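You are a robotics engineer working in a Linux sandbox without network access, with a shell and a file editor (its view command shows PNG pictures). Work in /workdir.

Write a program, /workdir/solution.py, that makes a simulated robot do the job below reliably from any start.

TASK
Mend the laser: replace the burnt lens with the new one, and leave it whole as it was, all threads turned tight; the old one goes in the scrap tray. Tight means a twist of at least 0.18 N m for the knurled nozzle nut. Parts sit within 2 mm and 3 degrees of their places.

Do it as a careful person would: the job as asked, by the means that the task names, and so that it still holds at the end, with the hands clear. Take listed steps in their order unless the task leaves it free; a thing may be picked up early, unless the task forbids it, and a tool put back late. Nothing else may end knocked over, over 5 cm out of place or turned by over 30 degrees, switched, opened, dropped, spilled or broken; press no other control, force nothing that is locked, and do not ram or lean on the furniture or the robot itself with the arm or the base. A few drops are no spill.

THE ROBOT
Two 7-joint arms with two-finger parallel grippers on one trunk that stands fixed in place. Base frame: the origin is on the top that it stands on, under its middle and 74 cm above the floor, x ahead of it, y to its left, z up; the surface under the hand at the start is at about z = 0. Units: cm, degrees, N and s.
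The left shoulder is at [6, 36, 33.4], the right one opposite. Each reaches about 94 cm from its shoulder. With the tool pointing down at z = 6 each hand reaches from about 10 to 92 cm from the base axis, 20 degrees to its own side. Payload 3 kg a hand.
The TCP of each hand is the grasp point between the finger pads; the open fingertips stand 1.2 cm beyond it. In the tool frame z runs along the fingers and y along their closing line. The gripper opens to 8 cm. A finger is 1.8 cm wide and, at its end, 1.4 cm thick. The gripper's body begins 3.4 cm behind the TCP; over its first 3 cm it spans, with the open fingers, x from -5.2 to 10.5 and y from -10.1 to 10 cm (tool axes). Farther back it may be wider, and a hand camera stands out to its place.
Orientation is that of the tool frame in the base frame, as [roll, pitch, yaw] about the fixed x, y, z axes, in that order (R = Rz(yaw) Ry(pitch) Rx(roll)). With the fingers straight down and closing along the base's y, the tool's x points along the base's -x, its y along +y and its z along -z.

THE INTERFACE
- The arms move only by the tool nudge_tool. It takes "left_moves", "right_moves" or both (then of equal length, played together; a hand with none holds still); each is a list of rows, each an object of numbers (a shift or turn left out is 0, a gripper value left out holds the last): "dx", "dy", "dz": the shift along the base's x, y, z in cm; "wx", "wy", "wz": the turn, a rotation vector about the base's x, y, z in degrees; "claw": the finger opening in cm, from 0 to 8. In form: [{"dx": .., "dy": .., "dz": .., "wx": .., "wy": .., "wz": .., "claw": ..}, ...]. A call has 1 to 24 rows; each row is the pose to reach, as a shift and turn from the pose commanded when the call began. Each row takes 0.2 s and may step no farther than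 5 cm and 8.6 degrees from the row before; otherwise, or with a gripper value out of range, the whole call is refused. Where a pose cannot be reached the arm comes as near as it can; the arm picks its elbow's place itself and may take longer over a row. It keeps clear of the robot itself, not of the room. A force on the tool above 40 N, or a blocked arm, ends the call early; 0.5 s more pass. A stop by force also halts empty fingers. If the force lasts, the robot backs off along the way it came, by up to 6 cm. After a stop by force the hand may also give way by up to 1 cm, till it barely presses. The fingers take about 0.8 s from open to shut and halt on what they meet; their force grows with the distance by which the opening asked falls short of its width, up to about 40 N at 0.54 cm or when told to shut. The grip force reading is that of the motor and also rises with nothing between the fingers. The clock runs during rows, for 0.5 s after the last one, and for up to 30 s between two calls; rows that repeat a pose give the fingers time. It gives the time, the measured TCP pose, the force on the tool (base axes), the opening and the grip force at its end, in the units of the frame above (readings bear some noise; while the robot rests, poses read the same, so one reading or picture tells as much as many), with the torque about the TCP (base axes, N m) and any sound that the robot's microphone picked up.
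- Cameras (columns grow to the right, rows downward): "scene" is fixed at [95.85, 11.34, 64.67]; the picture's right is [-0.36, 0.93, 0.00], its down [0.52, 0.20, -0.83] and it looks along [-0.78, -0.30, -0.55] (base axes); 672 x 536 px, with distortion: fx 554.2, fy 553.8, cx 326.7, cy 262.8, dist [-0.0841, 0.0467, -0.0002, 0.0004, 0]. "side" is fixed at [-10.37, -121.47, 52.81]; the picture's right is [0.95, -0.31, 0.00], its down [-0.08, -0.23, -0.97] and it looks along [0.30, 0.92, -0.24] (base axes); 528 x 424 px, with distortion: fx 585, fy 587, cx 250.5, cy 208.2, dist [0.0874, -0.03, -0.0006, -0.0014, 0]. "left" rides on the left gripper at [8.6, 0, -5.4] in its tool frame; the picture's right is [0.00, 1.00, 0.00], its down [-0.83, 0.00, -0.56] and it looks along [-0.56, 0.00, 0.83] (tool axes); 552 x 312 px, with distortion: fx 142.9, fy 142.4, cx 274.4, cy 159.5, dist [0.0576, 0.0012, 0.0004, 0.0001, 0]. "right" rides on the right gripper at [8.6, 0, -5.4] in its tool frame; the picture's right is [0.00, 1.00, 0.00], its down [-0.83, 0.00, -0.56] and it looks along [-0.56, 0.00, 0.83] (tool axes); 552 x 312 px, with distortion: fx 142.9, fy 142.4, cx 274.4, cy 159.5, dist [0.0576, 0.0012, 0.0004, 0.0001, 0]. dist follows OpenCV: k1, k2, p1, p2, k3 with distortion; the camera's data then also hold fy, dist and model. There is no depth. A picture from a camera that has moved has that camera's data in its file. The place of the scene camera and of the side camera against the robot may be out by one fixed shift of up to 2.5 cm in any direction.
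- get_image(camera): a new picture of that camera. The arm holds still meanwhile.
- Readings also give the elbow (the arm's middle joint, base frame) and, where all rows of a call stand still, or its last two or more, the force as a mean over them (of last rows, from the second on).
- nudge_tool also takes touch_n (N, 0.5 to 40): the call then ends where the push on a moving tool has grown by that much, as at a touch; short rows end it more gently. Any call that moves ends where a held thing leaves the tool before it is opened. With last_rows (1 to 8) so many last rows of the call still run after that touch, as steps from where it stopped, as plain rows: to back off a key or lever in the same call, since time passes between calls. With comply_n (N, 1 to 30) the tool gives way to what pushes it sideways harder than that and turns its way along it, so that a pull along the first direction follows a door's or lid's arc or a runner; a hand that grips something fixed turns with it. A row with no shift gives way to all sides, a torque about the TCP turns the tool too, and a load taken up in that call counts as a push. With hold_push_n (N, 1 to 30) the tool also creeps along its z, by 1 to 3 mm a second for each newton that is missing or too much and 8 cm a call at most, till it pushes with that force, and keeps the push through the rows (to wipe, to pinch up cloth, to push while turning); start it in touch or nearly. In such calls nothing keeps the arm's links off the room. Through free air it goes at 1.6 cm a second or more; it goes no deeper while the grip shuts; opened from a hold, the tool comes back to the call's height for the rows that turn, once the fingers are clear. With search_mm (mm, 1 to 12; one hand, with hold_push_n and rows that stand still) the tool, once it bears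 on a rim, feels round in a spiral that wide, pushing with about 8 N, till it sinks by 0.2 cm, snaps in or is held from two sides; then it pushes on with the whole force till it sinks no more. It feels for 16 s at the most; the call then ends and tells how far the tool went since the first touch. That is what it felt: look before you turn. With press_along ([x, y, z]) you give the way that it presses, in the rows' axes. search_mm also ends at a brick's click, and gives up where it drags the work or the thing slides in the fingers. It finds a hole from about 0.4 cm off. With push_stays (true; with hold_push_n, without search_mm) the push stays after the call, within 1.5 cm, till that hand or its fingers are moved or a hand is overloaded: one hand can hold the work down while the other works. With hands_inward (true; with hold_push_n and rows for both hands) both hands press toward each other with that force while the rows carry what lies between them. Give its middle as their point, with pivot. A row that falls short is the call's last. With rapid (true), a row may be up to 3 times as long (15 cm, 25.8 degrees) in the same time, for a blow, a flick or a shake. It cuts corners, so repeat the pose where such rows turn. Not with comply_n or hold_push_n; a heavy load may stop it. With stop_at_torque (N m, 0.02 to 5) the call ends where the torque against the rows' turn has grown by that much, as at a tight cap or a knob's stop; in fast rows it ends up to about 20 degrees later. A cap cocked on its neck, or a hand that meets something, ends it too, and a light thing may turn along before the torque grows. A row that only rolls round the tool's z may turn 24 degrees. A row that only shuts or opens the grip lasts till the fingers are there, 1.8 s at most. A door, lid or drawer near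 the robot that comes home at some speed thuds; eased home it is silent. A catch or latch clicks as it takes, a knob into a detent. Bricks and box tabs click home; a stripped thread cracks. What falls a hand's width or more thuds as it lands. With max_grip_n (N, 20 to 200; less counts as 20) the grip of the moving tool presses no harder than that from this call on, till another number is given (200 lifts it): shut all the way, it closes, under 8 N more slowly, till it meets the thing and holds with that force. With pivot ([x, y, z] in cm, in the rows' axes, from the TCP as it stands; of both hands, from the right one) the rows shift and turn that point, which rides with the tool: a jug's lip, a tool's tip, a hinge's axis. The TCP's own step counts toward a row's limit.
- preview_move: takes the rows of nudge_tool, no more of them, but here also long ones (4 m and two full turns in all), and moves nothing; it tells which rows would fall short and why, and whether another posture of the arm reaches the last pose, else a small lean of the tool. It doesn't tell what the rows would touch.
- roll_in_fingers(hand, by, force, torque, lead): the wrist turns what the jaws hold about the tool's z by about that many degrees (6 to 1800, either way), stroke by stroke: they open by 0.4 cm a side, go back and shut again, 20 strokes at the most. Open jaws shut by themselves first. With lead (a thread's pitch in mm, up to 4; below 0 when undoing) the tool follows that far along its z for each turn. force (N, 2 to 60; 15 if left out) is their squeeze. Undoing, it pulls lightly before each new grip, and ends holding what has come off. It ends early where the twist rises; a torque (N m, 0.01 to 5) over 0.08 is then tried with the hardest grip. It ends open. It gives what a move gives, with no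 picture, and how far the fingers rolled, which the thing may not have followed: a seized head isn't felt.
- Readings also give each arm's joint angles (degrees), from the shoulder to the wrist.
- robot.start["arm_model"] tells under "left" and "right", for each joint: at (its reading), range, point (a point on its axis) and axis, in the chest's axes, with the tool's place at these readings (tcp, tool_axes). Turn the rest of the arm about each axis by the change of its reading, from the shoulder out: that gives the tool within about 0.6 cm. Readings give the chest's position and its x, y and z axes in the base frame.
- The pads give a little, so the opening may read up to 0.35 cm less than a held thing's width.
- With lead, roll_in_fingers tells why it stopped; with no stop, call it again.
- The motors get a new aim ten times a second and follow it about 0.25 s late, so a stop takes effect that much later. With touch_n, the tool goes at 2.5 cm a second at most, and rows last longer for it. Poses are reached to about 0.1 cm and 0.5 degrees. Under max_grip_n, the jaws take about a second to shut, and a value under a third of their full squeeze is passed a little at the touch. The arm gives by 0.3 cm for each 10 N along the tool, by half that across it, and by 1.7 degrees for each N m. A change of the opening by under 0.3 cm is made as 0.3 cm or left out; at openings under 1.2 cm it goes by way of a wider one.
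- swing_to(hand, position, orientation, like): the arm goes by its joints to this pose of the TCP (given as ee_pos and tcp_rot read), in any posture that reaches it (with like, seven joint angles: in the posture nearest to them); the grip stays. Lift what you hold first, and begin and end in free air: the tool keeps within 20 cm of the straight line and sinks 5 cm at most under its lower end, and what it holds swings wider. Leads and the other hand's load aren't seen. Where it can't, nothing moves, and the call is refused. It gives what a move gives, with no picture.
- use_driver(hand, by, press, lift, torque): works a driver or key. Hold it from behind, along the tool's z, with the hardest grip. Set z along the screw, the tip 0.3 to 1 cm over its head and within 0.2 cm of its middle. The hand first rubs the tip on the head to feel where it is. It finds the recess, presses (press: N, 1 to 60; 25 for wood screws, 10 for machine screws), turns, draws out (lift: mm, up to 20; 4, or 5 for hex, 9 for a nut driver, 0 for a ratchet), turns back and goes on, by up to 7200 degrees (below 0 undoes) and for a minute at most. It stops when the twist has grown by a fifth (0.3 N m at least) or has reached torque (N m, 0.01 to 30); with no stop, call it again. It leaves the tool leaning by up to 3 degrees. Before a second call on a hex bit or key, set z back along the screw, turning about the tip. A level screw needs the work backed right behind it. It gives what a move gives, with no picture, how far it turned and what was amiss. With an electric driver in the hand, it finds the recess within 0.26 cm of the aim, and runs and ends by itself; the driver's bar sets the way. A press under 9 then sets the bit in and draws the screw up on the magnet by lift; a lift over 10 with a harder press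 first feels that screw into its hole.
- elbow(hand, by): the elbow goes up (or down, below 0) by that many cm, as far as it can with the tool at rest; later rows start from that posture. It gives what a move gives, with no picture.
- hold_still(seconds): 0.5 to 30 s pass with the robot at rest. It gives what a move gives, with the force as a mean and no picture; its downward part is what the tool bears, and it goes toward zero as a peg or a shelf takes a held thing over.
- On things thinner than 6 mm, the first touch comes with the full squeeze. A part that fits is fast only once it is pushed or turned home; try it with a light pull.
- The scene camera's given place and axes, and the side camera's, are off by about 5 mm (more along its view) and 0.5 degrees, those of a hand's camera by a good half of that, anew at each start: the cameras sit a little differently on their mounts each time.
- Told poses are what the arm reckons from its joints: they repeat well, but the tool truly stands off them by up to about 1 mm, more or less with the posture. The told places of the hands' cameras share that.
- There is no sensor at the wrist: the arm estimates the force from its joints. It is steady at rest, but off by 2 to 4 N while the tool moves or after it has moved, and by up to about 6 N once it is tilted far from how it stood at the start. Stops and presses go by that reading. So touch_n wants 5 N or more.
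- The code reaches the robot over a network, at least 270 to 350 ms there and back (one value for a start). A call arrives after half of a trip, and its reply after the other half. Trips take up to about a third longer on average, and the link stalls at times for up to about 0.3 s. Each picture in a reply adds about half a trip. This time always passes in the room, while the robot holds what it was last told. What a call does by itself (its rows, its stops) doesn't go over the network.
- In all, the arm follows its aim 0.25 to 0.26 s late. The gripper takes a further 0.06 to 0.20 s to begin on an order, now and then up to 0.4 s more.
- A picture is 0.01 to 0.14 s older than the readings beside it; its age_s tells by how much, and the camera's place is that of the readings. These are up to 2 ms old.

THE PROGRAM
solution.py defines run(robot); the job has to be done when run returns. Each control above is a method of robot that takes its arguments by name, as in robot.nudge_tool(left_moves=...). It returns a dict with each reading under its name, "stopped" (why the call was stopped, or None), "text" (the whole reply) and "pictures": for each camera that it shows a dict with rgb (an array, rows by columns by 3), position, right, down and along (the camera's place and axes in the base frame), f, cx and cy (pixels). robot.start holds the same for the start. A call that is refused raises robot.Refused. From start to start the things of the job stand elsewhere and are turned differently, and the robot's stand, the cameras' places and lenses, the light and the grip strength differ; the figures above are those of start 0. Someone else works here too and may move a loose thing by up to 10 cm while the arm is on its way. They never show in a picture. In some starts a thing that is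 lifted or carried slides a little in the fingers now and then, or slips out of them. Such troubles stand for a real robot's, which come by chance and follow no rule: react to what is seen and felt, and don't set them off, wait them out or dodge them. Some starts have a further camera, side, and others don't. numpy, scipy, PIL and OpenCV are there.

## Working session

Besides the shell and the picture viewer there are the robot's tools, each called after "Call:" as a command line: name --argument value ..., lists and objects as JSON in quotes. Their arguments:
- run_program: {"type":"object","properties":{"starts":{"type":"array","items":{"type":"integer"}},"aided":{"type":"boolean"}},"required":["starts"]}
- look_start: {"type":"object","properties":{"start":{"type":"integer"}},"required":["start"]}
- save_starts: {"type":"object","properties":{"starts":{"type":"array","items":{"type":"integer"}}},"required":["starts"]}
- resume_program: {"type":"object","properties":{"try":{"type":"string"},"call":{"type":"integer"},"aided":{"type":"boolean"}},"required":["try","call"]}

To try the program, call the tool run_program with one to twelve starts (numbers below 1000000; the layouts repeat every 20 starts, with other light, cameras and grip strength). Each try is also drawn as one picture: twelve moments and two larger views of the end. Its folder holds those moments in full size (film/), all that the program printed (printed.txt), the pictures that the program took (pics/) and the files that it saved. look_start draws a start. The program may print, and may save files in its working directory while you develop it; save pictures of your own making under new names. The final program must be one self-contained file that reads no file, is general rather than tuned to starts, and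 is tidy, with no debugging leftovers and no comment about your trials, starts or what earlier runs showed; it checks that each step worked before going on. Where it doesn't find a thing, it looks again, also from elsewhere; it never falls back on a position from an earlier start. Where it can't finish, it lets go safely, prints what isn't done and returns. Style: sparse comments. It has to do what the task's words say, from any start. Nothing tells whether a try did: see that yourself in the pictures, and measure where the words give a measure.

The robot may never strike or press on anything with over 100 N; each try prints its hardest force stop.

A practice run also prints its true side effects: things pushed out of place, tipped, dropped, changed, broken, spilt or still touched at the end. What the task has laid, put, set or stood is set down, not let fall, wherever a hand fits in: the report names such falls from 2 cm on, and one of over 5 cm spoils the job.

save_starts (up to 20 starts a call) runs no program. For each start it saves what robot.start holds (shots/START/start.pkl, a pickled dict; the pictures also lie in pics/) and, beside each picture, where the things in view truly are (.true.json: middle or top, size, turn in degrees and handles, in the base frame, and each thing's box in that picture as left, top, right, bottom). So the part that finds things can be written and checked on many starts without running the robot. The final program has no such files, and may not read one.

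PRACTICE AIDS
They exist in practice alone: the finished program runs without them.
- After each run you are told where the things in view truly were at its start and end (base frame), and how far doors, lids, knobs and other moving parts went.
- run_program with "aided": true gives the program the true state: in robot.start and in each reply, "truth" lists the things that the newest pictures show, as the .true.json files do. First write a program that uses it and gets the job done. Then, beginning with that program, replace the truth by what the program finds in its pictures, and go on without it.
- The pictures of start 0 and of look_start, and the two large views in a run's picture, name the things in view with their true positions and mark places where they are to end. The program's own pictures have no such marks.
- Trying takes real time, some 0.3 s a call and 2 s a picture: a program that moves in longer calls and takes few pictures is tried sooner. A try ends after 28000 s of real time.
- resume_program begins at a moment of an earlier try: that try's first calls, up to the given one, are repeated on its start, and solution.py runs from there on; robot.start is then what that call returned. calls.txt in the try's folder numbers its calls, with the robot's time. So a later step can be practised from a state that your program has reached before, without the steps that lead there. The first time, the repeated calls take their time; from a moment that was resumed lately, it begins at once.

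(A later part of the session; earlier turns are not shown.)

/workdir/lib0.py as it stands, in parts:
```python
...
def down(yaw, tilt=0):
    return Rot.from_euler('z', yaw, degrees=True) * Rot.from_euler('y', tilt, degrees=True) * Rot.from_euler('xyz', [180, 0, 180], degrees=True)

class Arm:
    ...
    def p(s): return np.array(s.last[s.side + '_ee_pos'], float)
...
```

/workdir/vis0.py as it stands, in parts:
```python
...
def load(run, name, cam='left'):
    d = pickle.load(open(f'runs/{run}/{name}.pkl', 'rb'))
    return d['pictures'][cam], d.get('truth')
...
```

```bash
mkdir -p /workdir/src; cd /workdir; cat > src/a_head.py <<'E'
"""Replace the burnt lens of the laser head: take it apart, swap the lens, rebuild it, tighten it.

Lengths are in cm, angles in degrees; poses are 4x4 matrices in the base frame.
"""
from collections import namedtuple

import cv2
import numpy as np
from scipy import ndimage
from scipy.spatial.transform import Rotation

inv, norm = np.linalg.inv, np.linalg.norm


# ---------------------------------------------------------------- poses

def pose(xyz=(0, 0, 0), turn=(0, 0, 0)):
    T = np.eye(4)
    T[:3, :3] = Rotation.from_rotvec(turn, degrees=True).as_matrix()
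    T[:3, 3] = xyz
    return T


def upright(xyz, yaw=0.0):
    return pose(xyz, (0, 0, yaw))


def tool_pose(xyz, yaw, lean=0.0):
    """Fingers down. At yaw 0 they close along y, with the camera on the -x side."""
    return upright(xyz, yaw) @ pose(turn=(0, 180 + lean, 0))


def raised(T, dz):
    return pose((0, 0, dz)) @ T


def apply(T, points):
    return np.asarray(points, float) @ T[:3, :3].T + T[:3, 3]


def turn_between(A, B):
    return Rotation.from_matrix(B[:3, :3] @ A[:3, :3].T).as_rotvec(degrees=True)


def yaw_of(T):
    return np.degrees(np.arctan2(-T[0, 1], T[1, 1]))


def tilt_of(T):
    return np.degrees(np.arccos(np.clip(T[2, 2], -1, 1)))


def wrap(angle):
    return (angle + 180) % 360 - 180


def grid(xs, ys, zs):
    axes = np.meshgrid(xs, ys, zs, indexing="ij")
    return np.stack(axes, -1).reshape(-1, 3).astype(float)


def circle(r, z, n=16, y=0.0):
    a = np.arange(n) * 2 * np.pi / n
    return np.c_[r * np.cos(a), y + r * np.sin(a), np.full(n, z)]


E
cat > src/b_shapes.py <<'E'
# ---------------------------------------------------------------- shapes

class Box:
    def __init__(self, lo, hi, edges=True):
        self.lo, self.hi, self.edges = np.minimum(lo, hi), np.maximum(lo, hi), edges

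    def contains(self, P, grow=0.0):
        return np.all((P > self.lo - grow) & (P < self.hi + grow), axis=-1)

    def outline(self, eye):
        """Points and tangents along the top face's rim."""
        for k in (0, 1) if self.edges else ():
            along = np.arange(self.lo[k] + 0.4, self.hi[k] - 0.3, 0.3)
            for side in (self.lo, self.hi):
                P = np.tile([side[0], side[1], self.hi[2]], (len(along), 1)).astype(float)
                P[:, k] = along
                yield P, np.tile(np.eye(3)[k], (len(along), 1))


class Round:
    """An upright cylinder or cone, with an optional bore."""

    def __init__(self, z0, z1, r0, r1=None, y=0.0, bore=0.0, edges="top bottom sides"):
        self.z0, self.z1, self.r0, self.r1 = z0, z1, r0, r0 if r1 is None else r1
        self.y, self.bore, self.edges = y, bore, edges
        self.lo, self.hi = np.array([-r0, y - r0, z0]), np.array([r0, y + r0, z1])

    def contains(self, P, grow=0.0):
        z = P[..., 2]
        r = np.interp(z, (self.z0, self.z1), (self.r0, self.r1))
        inside = np.hypot(P[..., 0], P[..., 1] - self.y) < r + grow
        return inside & (z > self.z0 - grow) & (z < self.z1 + grow)

    def outline(self, eye):
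        rims = [(self.bore, self.z1)] if self.bore else []
        rims += [(self.r1, self.z1)] if "top" in self.edges else []
        rims += [(self.r0, self.z0)] if "bottom" in self.edges else []
        for r, z in rims:
            P = circle(r, z, int(14 + 24 * r), self.y)
            yield P, np.c_[self.y - P[:, 1], P[:, 0], np.zeros(len(P))] / r
        slope = (self.r1 - self.r0) / (self.z1 - self.z0)
        cos = (self.r0 + slope * (eye[2] - self.z0)) / np.hypot(eye[0], eye[1] - self.y)
        if "sides" in self.edges and abs(cos) < 0.9:
            h = np.arange(0.2, self.z1 - self.z0 - 0.1, 0.2)[:, None]
            for a in np.arctan2(eye[1] - self.y, eye[0]) + np.arccos(cos) * np.array([1, -1]):
                out = np.array([np.cos(a), np.sin(a), 0])
                up = slope * out + (0, 0, 1)
                yield self.r0 * out + (0, self.y, self.z0) + h * up, np.tile(up, (len(h), 1))


class Kind:
    """A kind of thing: its solids, its look as (colour, points), and where it is gripped."""

    def __init__(self, solids, look, width=0.0, grip_z=0.0, turns=None):
        self.solids, self.look, self.width, self.grip_z = solids, look, width, grip_z
        self.turns = turns
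        self.height = max(s.hi[2] for s in solids)


STUD_Y, PITCH = 5.5, 0.1
LENS_Z, RING_Z, PLATE_Z, NUT_Z = 6.0, 7.3, 9.0, 9.8
STUD_TOP, THREAD_DEPTH = 11.2, 0.63
SIDES = (-STUD_Y, STUD_Y)

NUT = Kind([Round(0, 0.6, 0.75, edges=""), Round(0.6, 1.6, 1.3)],
           [("grey", circle(0.8, 1.6, 8)), ("dim", circle(0.8, 1.6, 8)),
            ("table", circle(2.6, 0.6))], 2.6, 1.95)
RING = Kind([Round(0, 0.6, 2.05, edges=""), Round(0.6, 1.7, 2.6, bore=1.5)],
            [("blue", circle(2.05, 1.7)), ("table", circle(3.9, 0.6))], 5.2, 2.0)
CELL = [Round(0, 1.9, 2.6, bore=2.1, edges="top sides")]
LENS = Kind(CELL, [("steel", circle(2.35, 1.9)), ("glass", circle(1.1, 1.4, 8)),
                   ("table", circle(3.9, 0.6))], 5.2, 1.85)
BURNT = Kind(CELL, [("soot", circle(2.35, 1.9)), ("soot", circle(1.1, 1.4, 8)),
                    ("table", circle(3.9, 0.6))], 5.2, 1.85)
PLATE = Kind([Box((-2.7, -6.9, 0), (2.7, 6.9, 0.8)), Round(0.8, 3.0, 1.6, edges="sides"),
              Round(3.0, 6.0, 1.6, 0.65, edges="top sides")],
             [("copper", circle(0.7, 3.5, 8)),
              ("grey", grid((-2.1, 2.1), (-6.3, -4.5, 4.5, 6.3), 0.8)),
              ("table", grid((-3.9, 3.9), (-6, -3, 3, 6), 0.4))], 3.2, 2.75, range(0, 180, 5))
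TRAY = Kind([Box((-5.5, -6.5, 0), (5.5, 6.5, 2.8))],
            [("red", grid((-4.6, -2, 2, 4.6), (-5.6, -2, 2, 5.6), 2.6)),
             ("table", np.r_[grid((-6.8, 6.8), (-5, 0, 5), 2), grid((-4, 0, 4), (-7.8, 7.8), 2)])],
            turns=range(0, 180, 6))
BODY = Kind([Box((-6, -10, 0), (6, 10, 0.8)), Box((-4, -7, 0), (4, 7, 6), False),
             Box((-3.2, -8.2, 0), (3.2, 8.2, 4), False), Box((4, -1.9, 0), (11.7, 1.9, 5.2), False),
             Round(6, 6.4, 3.25, edges="")]
            + [Round(6, STUD_TOP, 0.5, y=y, edges="") for y in SIDES], [])
HEAD = Kind(BODY.solids + [Round(6, 9, 2.6, edges="")],
            [("copper", circle(0.7, 12.5, 8)),
             ("dim", np.vstack([circle(0.8, 11.4, 8, y) for y in SIDES])),
             ("steel", grid((-2.1, 2.1), (-3.6, -2.6, 2.6, 3.6), 9.8)),
             ("steel", grid((-5.3, 5.3), (-9.3, 9.3), 0.8)),
             ("yellow", grid((10.4, 11), (-0.4, 0.4), 3.6))], turns=range(0, 360, 4))


def hand_solids(opening):
    """The gripper in its tool frame."""
    solids = [Box((-3.2, -10.2, -12), (3.2, 10.2, -3.4)), Box((-5.3, -2.2, -9), (0, 2.2, -3.4))]
    for s in (-1, 1):
        y = opening / 2
        solids += [Box((-0.95, s * (y - 0.05), -1.0), (0.95, s * (y + 1.45), 1.2)),
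                   Box((-1.05, s * (y + 0.3), -2.0), (1.05, s * (y + 2.2), -0.4)),
                   Box((-1.1, s * (y + 0.3), -3.4), (1.1, s * (y + 2.7), -1.6))]
    return solids


CAMERA_MOUNT = [Box((6.8, -1.8, -9), (11, 1.8, -4.5)), Box((3, -1, -12), (9, 1, -7))]


E
cat > src/c_vision.py <<'E'
# ---------------------------------------------------------------- seeing

def ramp(v, zero, one):
    return np.clip((v - zero) / (one - zero), 0, 1)


class Camera:
    """What is learnt about one hand camera: its mounting error and the table's colour in it."""

    def __init__(self):
        self.error = np.zeros(6)
        self.table = None


class View:
    def __init__(self, picture, camera, tool, opening):
        self.camera, self.tool, self.opening = camera, tool, opening
        self.told = np.eye(4)
        self.told[:3] = np.array([picture[k] for k in ("right", "down", "along", "position")]).T
        self.focal = np.array([picture["f"], picture.get("fy", picture["f"])])
        self.centre = np.array([picture["cx"], picture["cy"]])
        self.dist = picture.get("dist", np.zeros(5))
        self.rgb = cv2.GaussianBlur(picture["rgb"].astype(np.float32), (0, 0), 0.7)
        self.size = np.array(self.rgb.shape[1::-1])
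        self.open = self._unhidden()
        self.colours = self._colours()

    def frame(self):
        return self.told @ pose(self.camera.error[:3], self.camera.error[3:])

    def project(self, points):
        c = apply(inv(self.frame()), points)
        x, y = np.moveaxis(c[..., :2] / np.maximum(c[..., 2:], 1e-3), -1, 0).clip(-4, 4)
        k1, k2, p1, p2, k3 = self.dist
        r2 = x * x + y * y
        g = 1 + r2 * (k1 + r2 * (k2 + r2 * k3))
        u = x * g + 2 * p1 * x * y + p2 * (r2 + 2 * x * x)
        v = y * g + 2 * p2 * x * y + p1 * (r2 + 2 * y * y)
        return np.where(c[..., 2:] > 0.5, np.stack([u, v], -1) * self.focal + self.centre, -99)

    def sample(self, image, points):
        """The image's values at these points, and which of them are in sight."""
        uv = np.rint(self.project(points)).astype(int)
        u, v = np.moveaxis(np.clip(uv, 0, self.size - 1), -1, 0)
        return image[v, u], self.open[v, u]

    def _unhidden(self):
        mask = np.zeros(self.rgb.shape[:2], np.uint8)
        mask[3:int(0.87 * self.size[1]), 3:-3] = 1
        for box in hand_solids(self.opening)[2:]:
            corners = self.project(apply(self.tool, grid(*zip(box.lo, box.hi))))
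            cv2.fillConvexPoly(mask, cv2.convexHull(np.rint(corners).astype(np.int32)), 0)
        return cv2.erode(mask, np.ones((5, 5), np.uint8)) > 0

    def _colours(self):
        """Soft colour classes, taken relative to the table top."""
        log = np.log(self.rgb + 6)
        f = np.dstack([log[..., 0] - log[..., 1], log[..., 2] - log[..., 1], log[..., 1]])
        if self.camera.table is None:
            values, seen = self.sample(f, grid(np.arange(5, 50), np.arange(-35, 35), 0))
            self.camera.table = np.median(values[seen], axis=0)
        alike = self.open & (norm((f - self.camera.table)[..., :2], axis=-1) < 0.13)
        table = np.median(f[alike], axis=0) if alike.mean() > 0.05 else self.camera.table
        red, blue, light = np.moveaxis(f - table, -1, 0)
        grey = ramp(red, 0.08, 0.2) * ramp(red, 0.8, 0.6) * ramp(abs(blue + 0.02), 0.28, 0.18)
        return {
            "table": ramp(abs(red), 0.19, 0.11) * ramp(abs(blue), 0.13, 0.07)
            * ramp(light, -1.2, -0.8) * ramp(light, 0.45, 0.3),
            "grey": grey,
            "steel": grey * ramp(light, -0.45, -0.05),
            "dim": ramp(light, 0.1, -0.5),
            "glass": ramp(blue - 0.25 * red, 0.0, 0.07) * ramp(blue, 0.5, 0.35) * ramp(light, -0.5, -0.2),
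            "soot": ramp(red, 0.25, 0.4) * ramp(red, 1.1, 0.9) * ramp(blue, 0.05, -0.05)
            * ramp(light, 0.4, 0.1),
            "blue": ramp(blue, 0.25, 0.45),
            "red": ramp(red, 0.9, 1.2) * ramp(blue, -0.3, -0.15),
            "copper": ramp(red, 0.35, 0.5) * ramp(blue, -0.1, -0.22) * ramp(blue, -0.9, -0.7),
            "yellow": ramp(blue, -0.2, -0.5),
        }

    def nearest_edges(self, uv, normal, reach):
        """Offsets along the normals to the most telling edge, and its weight."""
        steps = np.arange(-reach - 1, reach + 1.01, 0.5)
        at = (uv[:, None] + steps[:, None] * normal[:, None]).astype(np.float32)
        profile = cv2.remap(self.rgb, at[..., 0], at[..., 1], cv2.INTER_CUBIC,
                            borderMode=cv2.BORDER_REPLICATE)
        g = norm(profile[:, 2:] - profile[:, :-2], axis=-1)
        peaks = (g[:, 1:-1] >= g[:, :-2]) & (g[:, 1:-1] > g[:, 2:])
        merit = peaks * np.sqrt(g[:, 1:-1]) * np.exp(-(steps[2:-2] / reach) ** 2)
        k, rows = merit.argmax(1), np.arange(len(uv))
        a, b, c = g[rows, k], g[rows, k + 1], g[rows, k + 2]
        offset = steps[k + 2] + 0.25 * (c - a) / np.maximum(2 * b - a - c, 1e-3)
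        return offset.clip(-reach, reach), peaks[rows, k] * ramp(b, 3, 20)


def likeness(views, look, centres, yaw=0.0):
    """How well the pictures match a look placed at each centre, from 0 to 1."""
    scores = []
    for colour, points in look:
        P = centres[:, None] + apply(upright((0, 0, 0), yaw), points)
        total, count = 0.0, 0.0
        for view in views:
            values, seen = view.sample(view.colours[colour], P)
            total, count = total + (values * seen).mean(1), count + seen.mean(1)
        scores.append(total / np.maximum(count, 0.75))
    return np.prod(np.array(scores) + 0.02, axis=0) ** (1 / len(scores))


def search(views, kind, around, radius, avoid=()):
    """The best upright pose of this kind on the table near a point, and its likeness."""
    offsets = np.arange(-radius, radius + 0.01, 0.4)
    centres = grid(around[0] + offsets, around[1] + offsets, 0)
    keep = (centres[:, 0] > -12) & (centres[:, 0] < 75)
    for point, distance in avoid:
        keep &= norm(centres[:, :2] - point[:2], axis=1) > distance
    centres = centres[keep]
    core = likeness(views, [(kind.look[0][0], kind.look[0][1][::2])], centres)
    centres = centres[np.argsort(-core)[:1500 if kind.turns is None else 400]]
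    turns = kind.turns or [0]
    scores = np.array([likeness(views, kind.look, centres, yaw) for yaw in turns])
    i, j = np.nonzero(scores >= scores.max() - 0.02)
    best = np.unravel_index(scores.argmax(), scores.shape)
    near = (norm(centres[j] - centres[best[1]], axis=1) < 2) & (abs(i - best[0]) < 4)
    return upright(centres[j[near]].mean(0), np.take(turns, i[near]).mean()), scores.max()


def visible_outline(view, pieces, T, others):
    """Outline points and tangents, in the frame T, of pieces given as (kind, pose in T)."""
    eye = view.frame()[:3, 3]
    points, tangents = [], []
    for kind, place in pieces:
        for solid in kind.solids:
            for P, D in solid.outline(apply(inv(T @ place), eye)):
                points.append(apply(place, P))
                tangents.append(D @ place[:3, :3].T)
    points, tangents = np.vstack(points), np.vstack(tangents)
    P = apply(T, points)
    seen = view.sample(view.open, P)[1]
    rays = (eye - P) / norm(eye - P, axis=1, keepdims=True)
    steps = np.r_[0.15:2:0.15, 2:18:0.4]
    for kind, place in [(k, T @ p) for k, p in pieces] + list(others):
        marched = apply(inv(place), P[:, None] + steps[:, None] * rays[:, None])
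        for solid in kind.solids:
            seen &= ~solid.contains(marched, -0.02).any(1)
    return points[seen], tangents[seen]


Fit = namedtuple("Fit", "pose support")
ON_TABLE = (1, 1, 1e-3, 1e-3, 1e-3, 10)


def fit(views, pieces, start, slack=ON_TABLE, others=(), calibrate=False, reaches=(5, 3, 2, 1.5, 1.5)):
    """Move a model until its outline lies on the pictures' edges.

    slack gives the expected error of start along and about its own axes. With calibrate the
    camera's mounting error is solved for as well.
    """
    camera = views[0].camera
    spread = np.r_[slack, (0.3, 0.3, 0.3, 0.4, 0.4, 0.4) if calibrate else ()]
    x = np.r_[np.zeros(6), camera.error if calibrate else ()]

    def placed(x):
        if calibrate:
            camera.error = x[6:]
        return start @ pose(x[:3], x[3:6])

    for reach in reaches:
        T, matches = placed(x), []
        for view in views:
            P, D = visible_outline(view, pieces, T, others)
            if len(P):
                uv = view.project(apply(T, P))
                normal = (view.project(apply(T, P + 0.02 * D)) - uv)[:, ::-1] * (1, -1)
                normal /= norm(normal, axis=1, keepdims=True) + 1e-9
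                offset, weight = view.nearest_edges(uv, normal, reach)
                matches.append((view, P, normal, uv + offset[:, None] * normal, weight))
        if sum(len(m[1]) for m in matches) < 12:
            return Fit(start, 0.0)
        weight = np.concatenate([m[4] for m in matches])

        def misses(x):
            T = placed(x)
            return np.concatenate([((view.project(apply(T, P)) - edge) * normal).sum(1)
                                   for view, P, normal, edge, _ in matches])

        r = misses(x)
        J = np.array([misses(x + 1e-3 * e) - r for e in np.eye(len(x))]).T / 1e-3
        step = np.zeros(len(x))
        for _ in range(8):
            w = weight / (1 + ((r + J @ step) / (0.3 * reach)) ** 2)
            H = J.T @ (J * w[:, None]) + np.diag(spread ** -2.0)
            step = -np.linalg.solve(H, J.T @ (w * r) + x / spread ** 2)
        x = x + step
    return Fit(placed(x), np.mean((abs(misses(x)) < 0.8) & (weight > 0.1)))


PLATE_PLACE = pose((0, 0, PLATE_Z))
NUT_PLACES = [pose((0, y, NUT_Z)) for y in SIDES]
WHOLE_HEAD = [(HEAD, np.eye(4)), (PLATE, PLATE_PLACE)] + [(NUT, p) for p in NUT_PLACES]


E
cat > dev.py <<'E'
import sys,pickle,glob,time,json
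src=''.join(open(f).read() for f in sorted(glob.glob('/workdir/src/[a-d]_*.py')))
exec(src)
np.set_printoptions(precision=3,suppress=True,linewidth=200)
MOUNT=np.eye(4); a_=np.arctan2(0.56,0.8285)
MOUNT[:3]=np.array([[0,1,0],[-np.cos(a_),0,-np.sin(a_)],[-np.sin(a_),0,np.cos(a_)],[8.6,0,-5.4]]).T
def mkview(run,name,cam,opening=8.0,side='left'):
    d=pickle.load(open(f'/workdir/runs/{run}/{name}.pkl','rb')); p=d['pictures'][side]
    T=np.eye(4); T[:3]=np.array([p[k] for k in ("right","down","along","position")]).T
    v=View(p,cam,T@inv(MOUNT),opening); v.truth=d.get('truth'); v.raw=p['rgb']; return v
def overlay(v,pieces,T,others=(),sc=4,pad=14,box=None):
    P,D=visible_outline(v,pieces,T,others); uv=v.project(apply(T,P))
    lo=np.maximum(uv.min(0)-pad,0).astype(int); hi=np.minimum(uv.max(0)+pad,v.size).astype(int)
    if box is not None: lo,hi=np.array(box[:2]),np.array(box[2:])
    im=v.raw[lo[1]:hi[1],lo[0]:hi[0],::-1].copy()
    im[~v.open[lo[1]:hi[1],lo[0]:hi[0]],2]+=20
    im=cv2.resize(im,None,fx=sc,fy=sc,interpolation=cv2.INTER_CUBIC)
    for u in (uv-lo+0.5)*sc-0.5: cv2.circle(im,tuple(np.rint(u).astype(int)),1,(0,0,255),-1)
    return im
def tile(ims,cols,out='/workdir/v/m.png'):
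    h=max(i.shape[0] for i in ims); w=max(i.shape[1] for i in ims)
    ims=[np.pad(i,((0,h-i.shape[0]),(0,w-i.shape[1]),(0,0))) for i in ims]
    while len(ims)%cols: ims.append(ims[0]*0)
    cv2.imwrite(out,np.vstack([np.hstack(ims[k:k+cols]) for k in range(0,len(ims),cols)]))
E
cat > t1.py <<'E'
from dev import *
ims=[]
for s in [0,2,3,4,6,8,9,12,13,14,17,19]:
    t0=time.time()
    cam=Camera(); V={n:mkview(f'008_start{s}',n,cam) for n in ['s0','s1','h0','h1','h2','l0']}
    tr=V['s1'].truth+V['l0'].truth
    g=lambda n:np.array([t for t in tr if t['name']==n and 'centre' in t][0]['centre'])
    H=g('gas nozzle'); L=g('lens')
    S=[V['s0'],V['s1']]
    T,sc=search(S,HEAD,(30,0),45); TL,sl=search(S,LENS,(30,0),45); TT,st=search(S,TRAY,(30,0),45)
    t1=time.time()
    f0=fit(S,WHOLE_HEAD,T,reaches=(3,2,1.5))
    f=fit([V[k] for k in ('h0','h1','h2')],WHOLE_HEAD,f0.pose,calibrate=True,reaches=(6,4,3,2,1.5,1.5))
    fl=fit([V['l0']],[(LENS,np.eye(4))],TL,reaches=(6,4,2,1.5,1.5))
    print(s,'head',T[:2,3]-H[:2],round(yaw_of(T)),round(sc,2),'lens',TL[:2,3]-L[:2],round(sl,2),'tray',TT[:2,3]-H[:2]-[0,30],round(yaw_of(TT)),round(st,2))
    print('    fine',f.pose[:2,3]-H[:2],round(yaw_of(f.pose),2),round(f.support,2),cam.error,'lens',fl.pose[:2,3]-L[:2],round(fl.support,2),round(t1-t0,1),round(time.time()-t1,1))
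    if s in(4,9): ims+=[overlay(V[k],WHOLE_HEAD,f.pose,sc=4,pad=5) for k in ('h0','h1')]+[overlay(V['l0'],[(LENS,np.eye(4))],fl.pose,sc=6)]
tile(ims,3)
E
python3 t1.py
```

```text
0 head [0.4 0.4] 0 0.97 lens [39.8 38.9] 0.22 tray [-0.  -0.2] 0 0.96
    fine [0.1  0.12] -0.07 0.9 [-0.279  0.166 -0.09   0.399 -0.147 -0.016] lens [39.8 38.9] 0.0 0.8 0.4
2 head [-0.2  0.2] 0 0.86 lens [-23.929  57.243] 0.22 tray [0.067 0.067] 0 0.95
    fine [-0.117 -0.007] -0.3 0.92 [ 0.346  0.226 -0.299  0.156  0.004 -0.092] lens [-23.929  57.243] 0.0 0.7 0.4
3 head [0.2 0.2] 0 0.98 lens [-7.  36.5] 0.23 tray [ 0.067 -0.333] 0 0.96
    fine [ 0.034 -0.019] -0.24 0.91 [-0.16   0.158 -0.553  0.2   -0.109 -0.019] lens [-7.  36.5] 0.0 0.7 0.4
4 head [-0.   0.2] -4 0.9 lens [ 1.98 48.82] 0.22 tray [-0. -0.] 0 0.97
    fine [-0.09  -0.113] -0.16 0.9 [ 0.305  0.381  0.243  0.359 -0.093 -0.148] lens [ 1.98 48.82] 0.0 0.6 0.3Traceback (most recent call last):
  File "/workdir/t1.py", line 17, in <module>
    if s in(4,9): ims+=[overlay(V[k],WHOLE_HEAD,f.pose,sc=4,pad=5) for k in ('h0','h1')]+[overlay(V['l0'],[(LENS,np.eye(4))],fl.pose,sc=6)]
                                                                                          ~~~~~~~^^^^^^^^^^^^^^^^^^^^^^^^^^^^^^^^^^^^^^^^^
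  File "/workdir/dev.py", line 13, in overlay
    lo=np.maximum(uv.min(0)-pad,0).astype(int); hi=np.minimum(uv.max(0)+pad,v.size).astype(int)
                  ~~~~~~^^^
    return umr_minimum(a, axis, None, out, keepdims, initial, where)
ValueError: zero-size array to reduction operation minimum which has no identity
```

View /workdir/v/m.png

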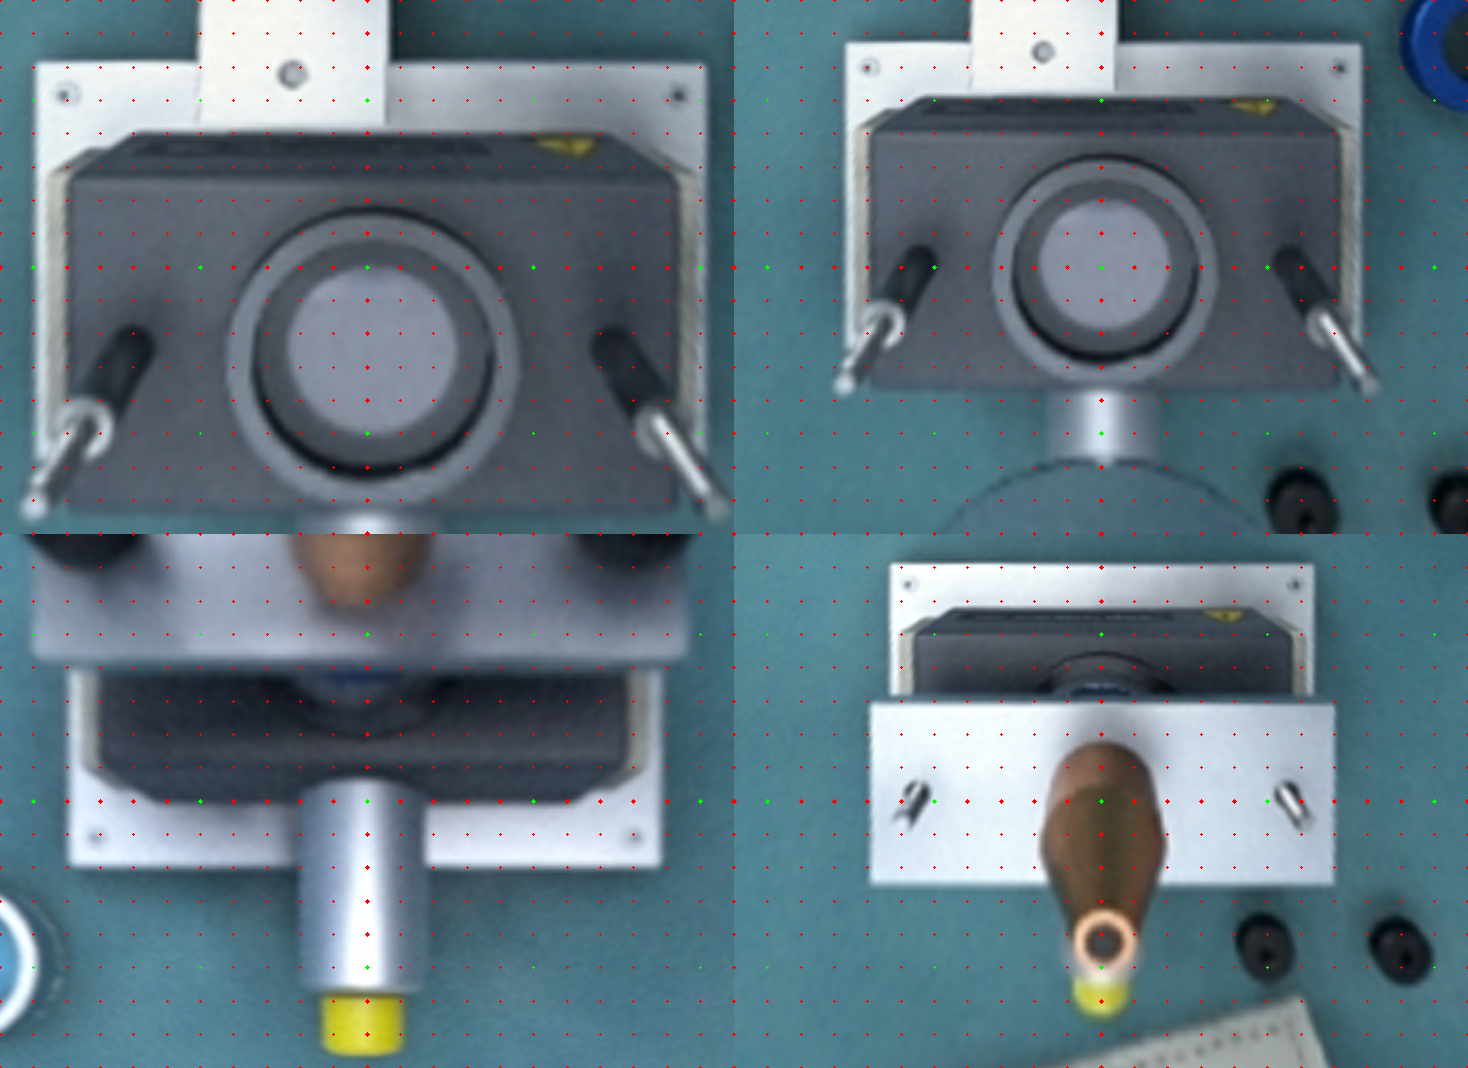

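```bash
cd /workdir; python3 - <<'E'
f='src/c_vision.py'; s=open(f).read()
s=s.replace('''    core = likeness(views, [(kind.look[0][0], kind.look[0][1][::2])], centres)
    centres = centres[np.argsort(-core)[:1500 if kind.turns is None else 400]]
''','''    core = [(colour, points[::2]) for colour, points in kind.look[:1 if kind.turns else None]]
    centres = centres[np.argsort(-likeness(views, core, centres))[:1200]]
''')
open(f,'w').write(s)
E
python3 t1.py
```

```text
0 head [0.4 0.4] 0 0.97 lens [-0.  -0.1] 0.9 tray [-0.  -0.2] 0 0.96
    fine [0.1  0.12] -0.07 0.9 [-0.279  0.166 -0.09   0.399 -0.147 -0.016] lens [0.147 0.134] 1.0 1.3 0.4
2 head [-0.2  0.2] 0 0.86 lens [-0.5  0.1] 0.84 tray [0.067 0.067] 0 0.95
    fine [-0.117 -0.007] -0.3 0.92 [ 0.346  0.226 -0.299  0.156  0.004 -0.092] lens [-0.159 -0.009] 0.99 1.3 0.3
3 head [0.2 0.2] 0 0.98 lens [ 0.2 -0.1] 0.97 tray [ 0.067 -0.333] 0 0.96
    fine [ 0.034 -0.019] -0.24 0.91 [-0.16   0.158 -0.553  0.2   -0.109 -0.019] lens [ 0.026 -0.021] 0.97 1.2 0.3
4 head [-0.   0.2] -4 0.9 lens [ 59.9 -24.1] 0.47 tray [-0. -0.] 0 0.97
    fine [-0.09  -0.113] -0.16 0.9 [ 0.305  0.381  0.243  0.359 -0.093 -0.148] lens [ 61.296 -26.184] 0.22 1.3 0.3
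6 head [0.2 0.2] 0 0.94 lens [-0.3  0.1] 0.94 tray [-0. -0.] 0 0.93
    fine [0.07  0.106] -0.24 0.87 [-0.002 -0.187 -0.223  0.237  0.214  0.125] lens [0.102 0.114] 1.0 1.3 0.3
8 head [0.4 0.2] 0 0.94 lens [0.2 0.1] 0.97 tray [ 0.15 -0.5 ] 1 0.89
    fine [0.045 0.137] 0.0 0.9 [ 0.211  0.198 -0.219  0.389  0.224  0.088] lens [0.02  0.132] 0.97 1.3 0.3
9 head [0.2 0.2] 0 0.93 lens [ 0.2 -0. ] 0.98 tray [-0.  -0.2] 0 0.93
    fine [ 0.031 -0.02 ] -0.21 0.84 [-0.199 -0.032 -0.461  0.329  0.273  0.246] lens [0.013 0.002] 0.99 1.1 0.3
12 head [ 0.133 -0.267] 0 0.93 lens [-0.1 -0.1] 0.77 tray [-0.   0.2] 0 0.95
    fine [-0.072 -0.128] -0.45 0.88 [-0.3    0.064  0.437  0.254  0.05   0.135] lens [-0.042 -0.089] 0.99 1.3 0.3
13 head [ 0.2 -0. ] 0 0.88 lens [0.1 0.1] 0.93 tray [ 0.2 -0.8] 0 0.87
    fine [-0.01  -0.131] 0.11 0.86 [ 0.336  0.428 -0.178  0.246  0.087 -0.054] lens [-0.038 -0.103] 0.99 1.3 0.4
14 head [0.2 0.2] 0 0.98 lens [-0.1 -0.4] 0.69 tray [-0.2 -0.2] 0 0.99
    fine [-0.128 -0.037] -0.04 0.93 [-0.161  0.282 -0.378  0.465 -0.084 -0.002] lens [-0.083 -0.029] 0.99 1.4 0.3
17 head [ 0.2 -0. ] 0 0.99 lens [-0.1 -0.1] 1.0 tray [-0.067 -0.4  ] 0 0.93
    fine [-0.05  -0.111] -0.14 0.9 [-0.089  0.154 -0.355  0.313 -0.079 -0.028] lens [-0.08  -0.131] 0.99 1.3 0.4
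19 head [-0. -0.] 0 0.95 lens [-0.033  0.167] 0.96 tray [ 0.2 -0.4] 0 0.93
    fine [-0.053  0.071] -0.23 0.92 [ 0.108  0.435 -0.115  0.575  0.144  0.068] lens [-0.13  -0.016] 0.99 1.3 0.3
```

View /workdir/v/m.png

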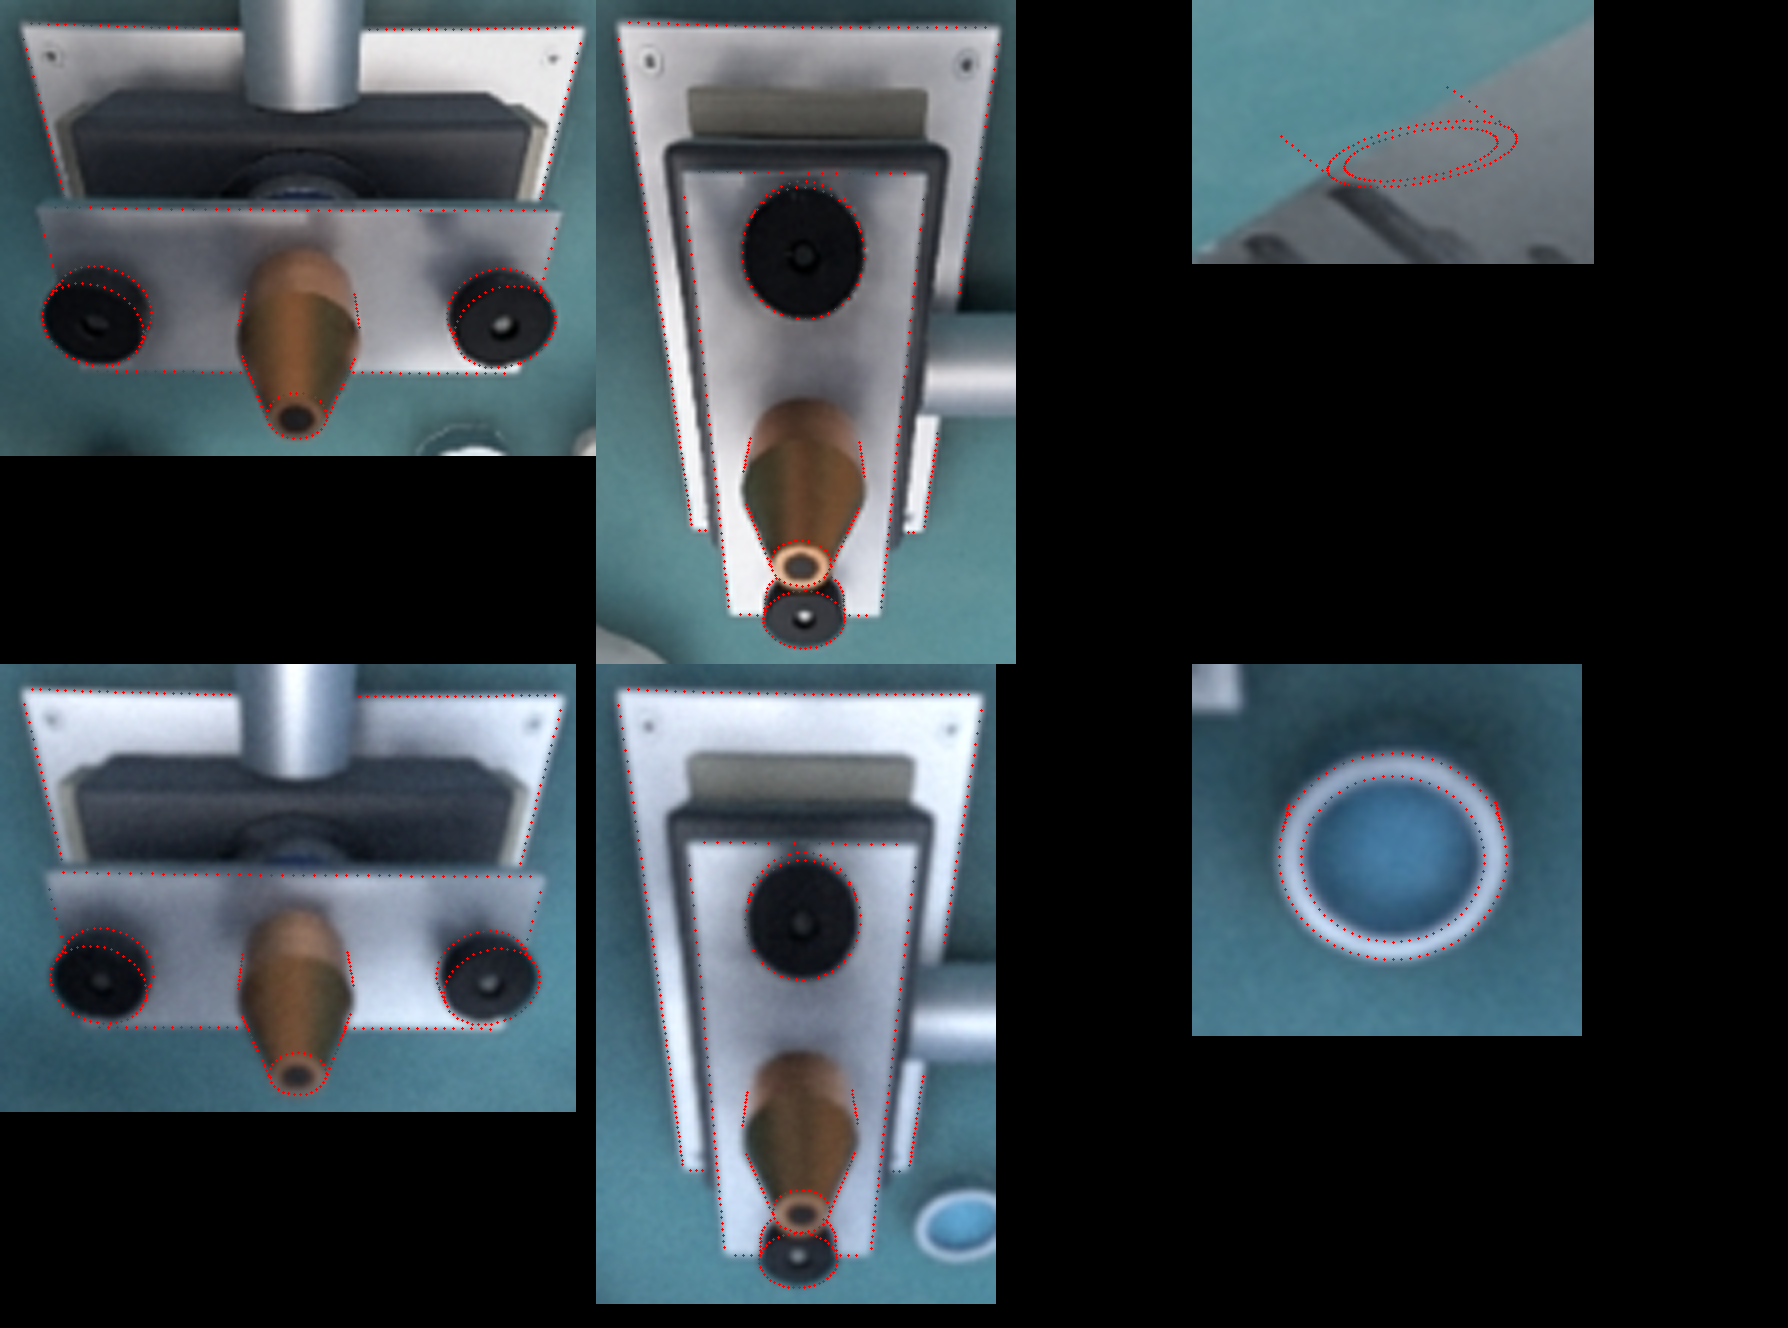

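```bash
cd /workdir; cat > t2.py <<'E'
from dev import *
import dev
from scipy.optimize import least_squares
names='bx by bz px py pz nr nz0 nz1 cr cz tr tz lr lb'.split()
d0=np.array([6,10,.8,2.7,6.9,.8,1.3,.6,1.6,1.6,3.0,.65,6.0,2.6,2.1])
def build(d):
    bx,by,bz,px,py,pz,nr,nz0,nz1,cr,cz,tr,tz,lr,lb=d
    nut=Kind([Round(0, nz0, 0.75, edges=""), Round(nz0, nz1, nr)],[])
    pl=Kind([Box((-px, -py, 0), (px, py, pz)), Round(0.8, cz, cr, edges="sides"),Round(cz, tz, cr, tr, edges="top sides")],[])
    hd=Kind([Box((-bx,-by,0),(bx,by,bz))]+HEAD.solids[1:],[])
    return [(hd,np.eye(4)),(pl,PLATE_PLACE)]+[(nut,p) for p in NUT_PLACES]
D=[]
for s in [0,2,3,4,6,8,9,12,13,14,17,19]:
    cam=Camera(); V={n:mkview(f'008_start{s}',n,cam) for n in ['s0','s1','h0','h1','h2']}
    H=np.array([t for t in V['s1'].truth if t['name']=='gas nozzle'][0]['centre']); H[2]=0
    vs=[V[k] for k in ('h0','h1','h2')]
    f=fit(vs,WHOLE_HEAD,upright(H),calibrate=True); D.append([vs,f.pose,cam,H])
def cost(d):
    pcs=build(d); c=[]
    for vs,T,cam,H in D:
        e=cam.error.copy()
        f=fit(vs,pcs,T,calibrate=True,reaches=(1.5,))
        for v in vs:
            P,Dn=visible_outline(v,pcs,f.pose,())
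            uv=v.project(apply(f.pose,P)); n=(v.project(apply(f.pose,P+.02*Dn))-uv)[:,::-1]*(1,-1); n/=norm(n,axis=1,keepdims=True)
            o,w=v.nearest_edges(uv,n,1.5); c.append(np.c_[o,w])
        cam.error=e
    c=np.vstack(c); return (np.log1p((c[:,0]/.4)**2)*c[:,1]).sum()/c[:,1].sum()
d=d0.copy()
for it in range(2):
    for i,nm in enumerate(names[:13]):
        h=0.15 if nm=='cz' else 0.05
        cs=[cost(d+np.eye(len(d))[i]*k*h) for k in (-1,0,1)]
        den=cs[0]+cs[2]-2*cs[1]
        st=np.clip((cs[0]-cs[2])/2/den,-1.5,1.5) if den>0 else np.sign(cs[0]-cs[2])
        d[i]+=st*h
    for x in D: x[1]=fit(x[0],build(d),x[1],calibrate=True,reaches=(1.5,1.5)).pose
    print(dict(zip(names,d.round(3).tolist())),cs[1], np.mean([x[2].error for x in D],0), np.std([x[2].error for x in D],0),np.mean([yaw_of(x[1]) for x in D]),flush=True)
E
time python3 t2.py
```

```text
{'bx': 5.984, 'by': 9.994, 'bz': 0.825, 'px': 2.703, 'py': 6.918, 'pz': 0.764, 'nr': 1.265, 'nz0': 0.635, 'nz1': 1.536, 'cr': 1.568, 'cz': 3.052, 'tr': 0.619, 'tz': 6.075, 'lr': 2.6, 'lb': 2.1} 0.38626976547743475 [ 0.011  0.173 -0.15   0.31   0.037  0.021] [0.232 0.175 0.271 0.114 0.14  0.107] -0.15877471199923632
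{'bx': 5.983, 'by': 9.979, 'bz': 0.815, 'px': 2.699, 'py': 6.906, 'pz': 0.766, 'nr': 1.277, 'nz0': 0.659, 'nz1': 1.519, 'cr': 1.565, 'cz': 3.107, 'tr': 0.619, 'tz': 6.069, 'lr': 2.6, 'lb': 2.1} 0.33467881007057815 [ 0.011  0.174 -0.136  0.317  0.038  0.022] [0.232 0.176 0.27  0.115 0.142 0.108] -0.1574971299458369
real	1m25.456s
user	1m24.473s
sys	0m0.477s
```

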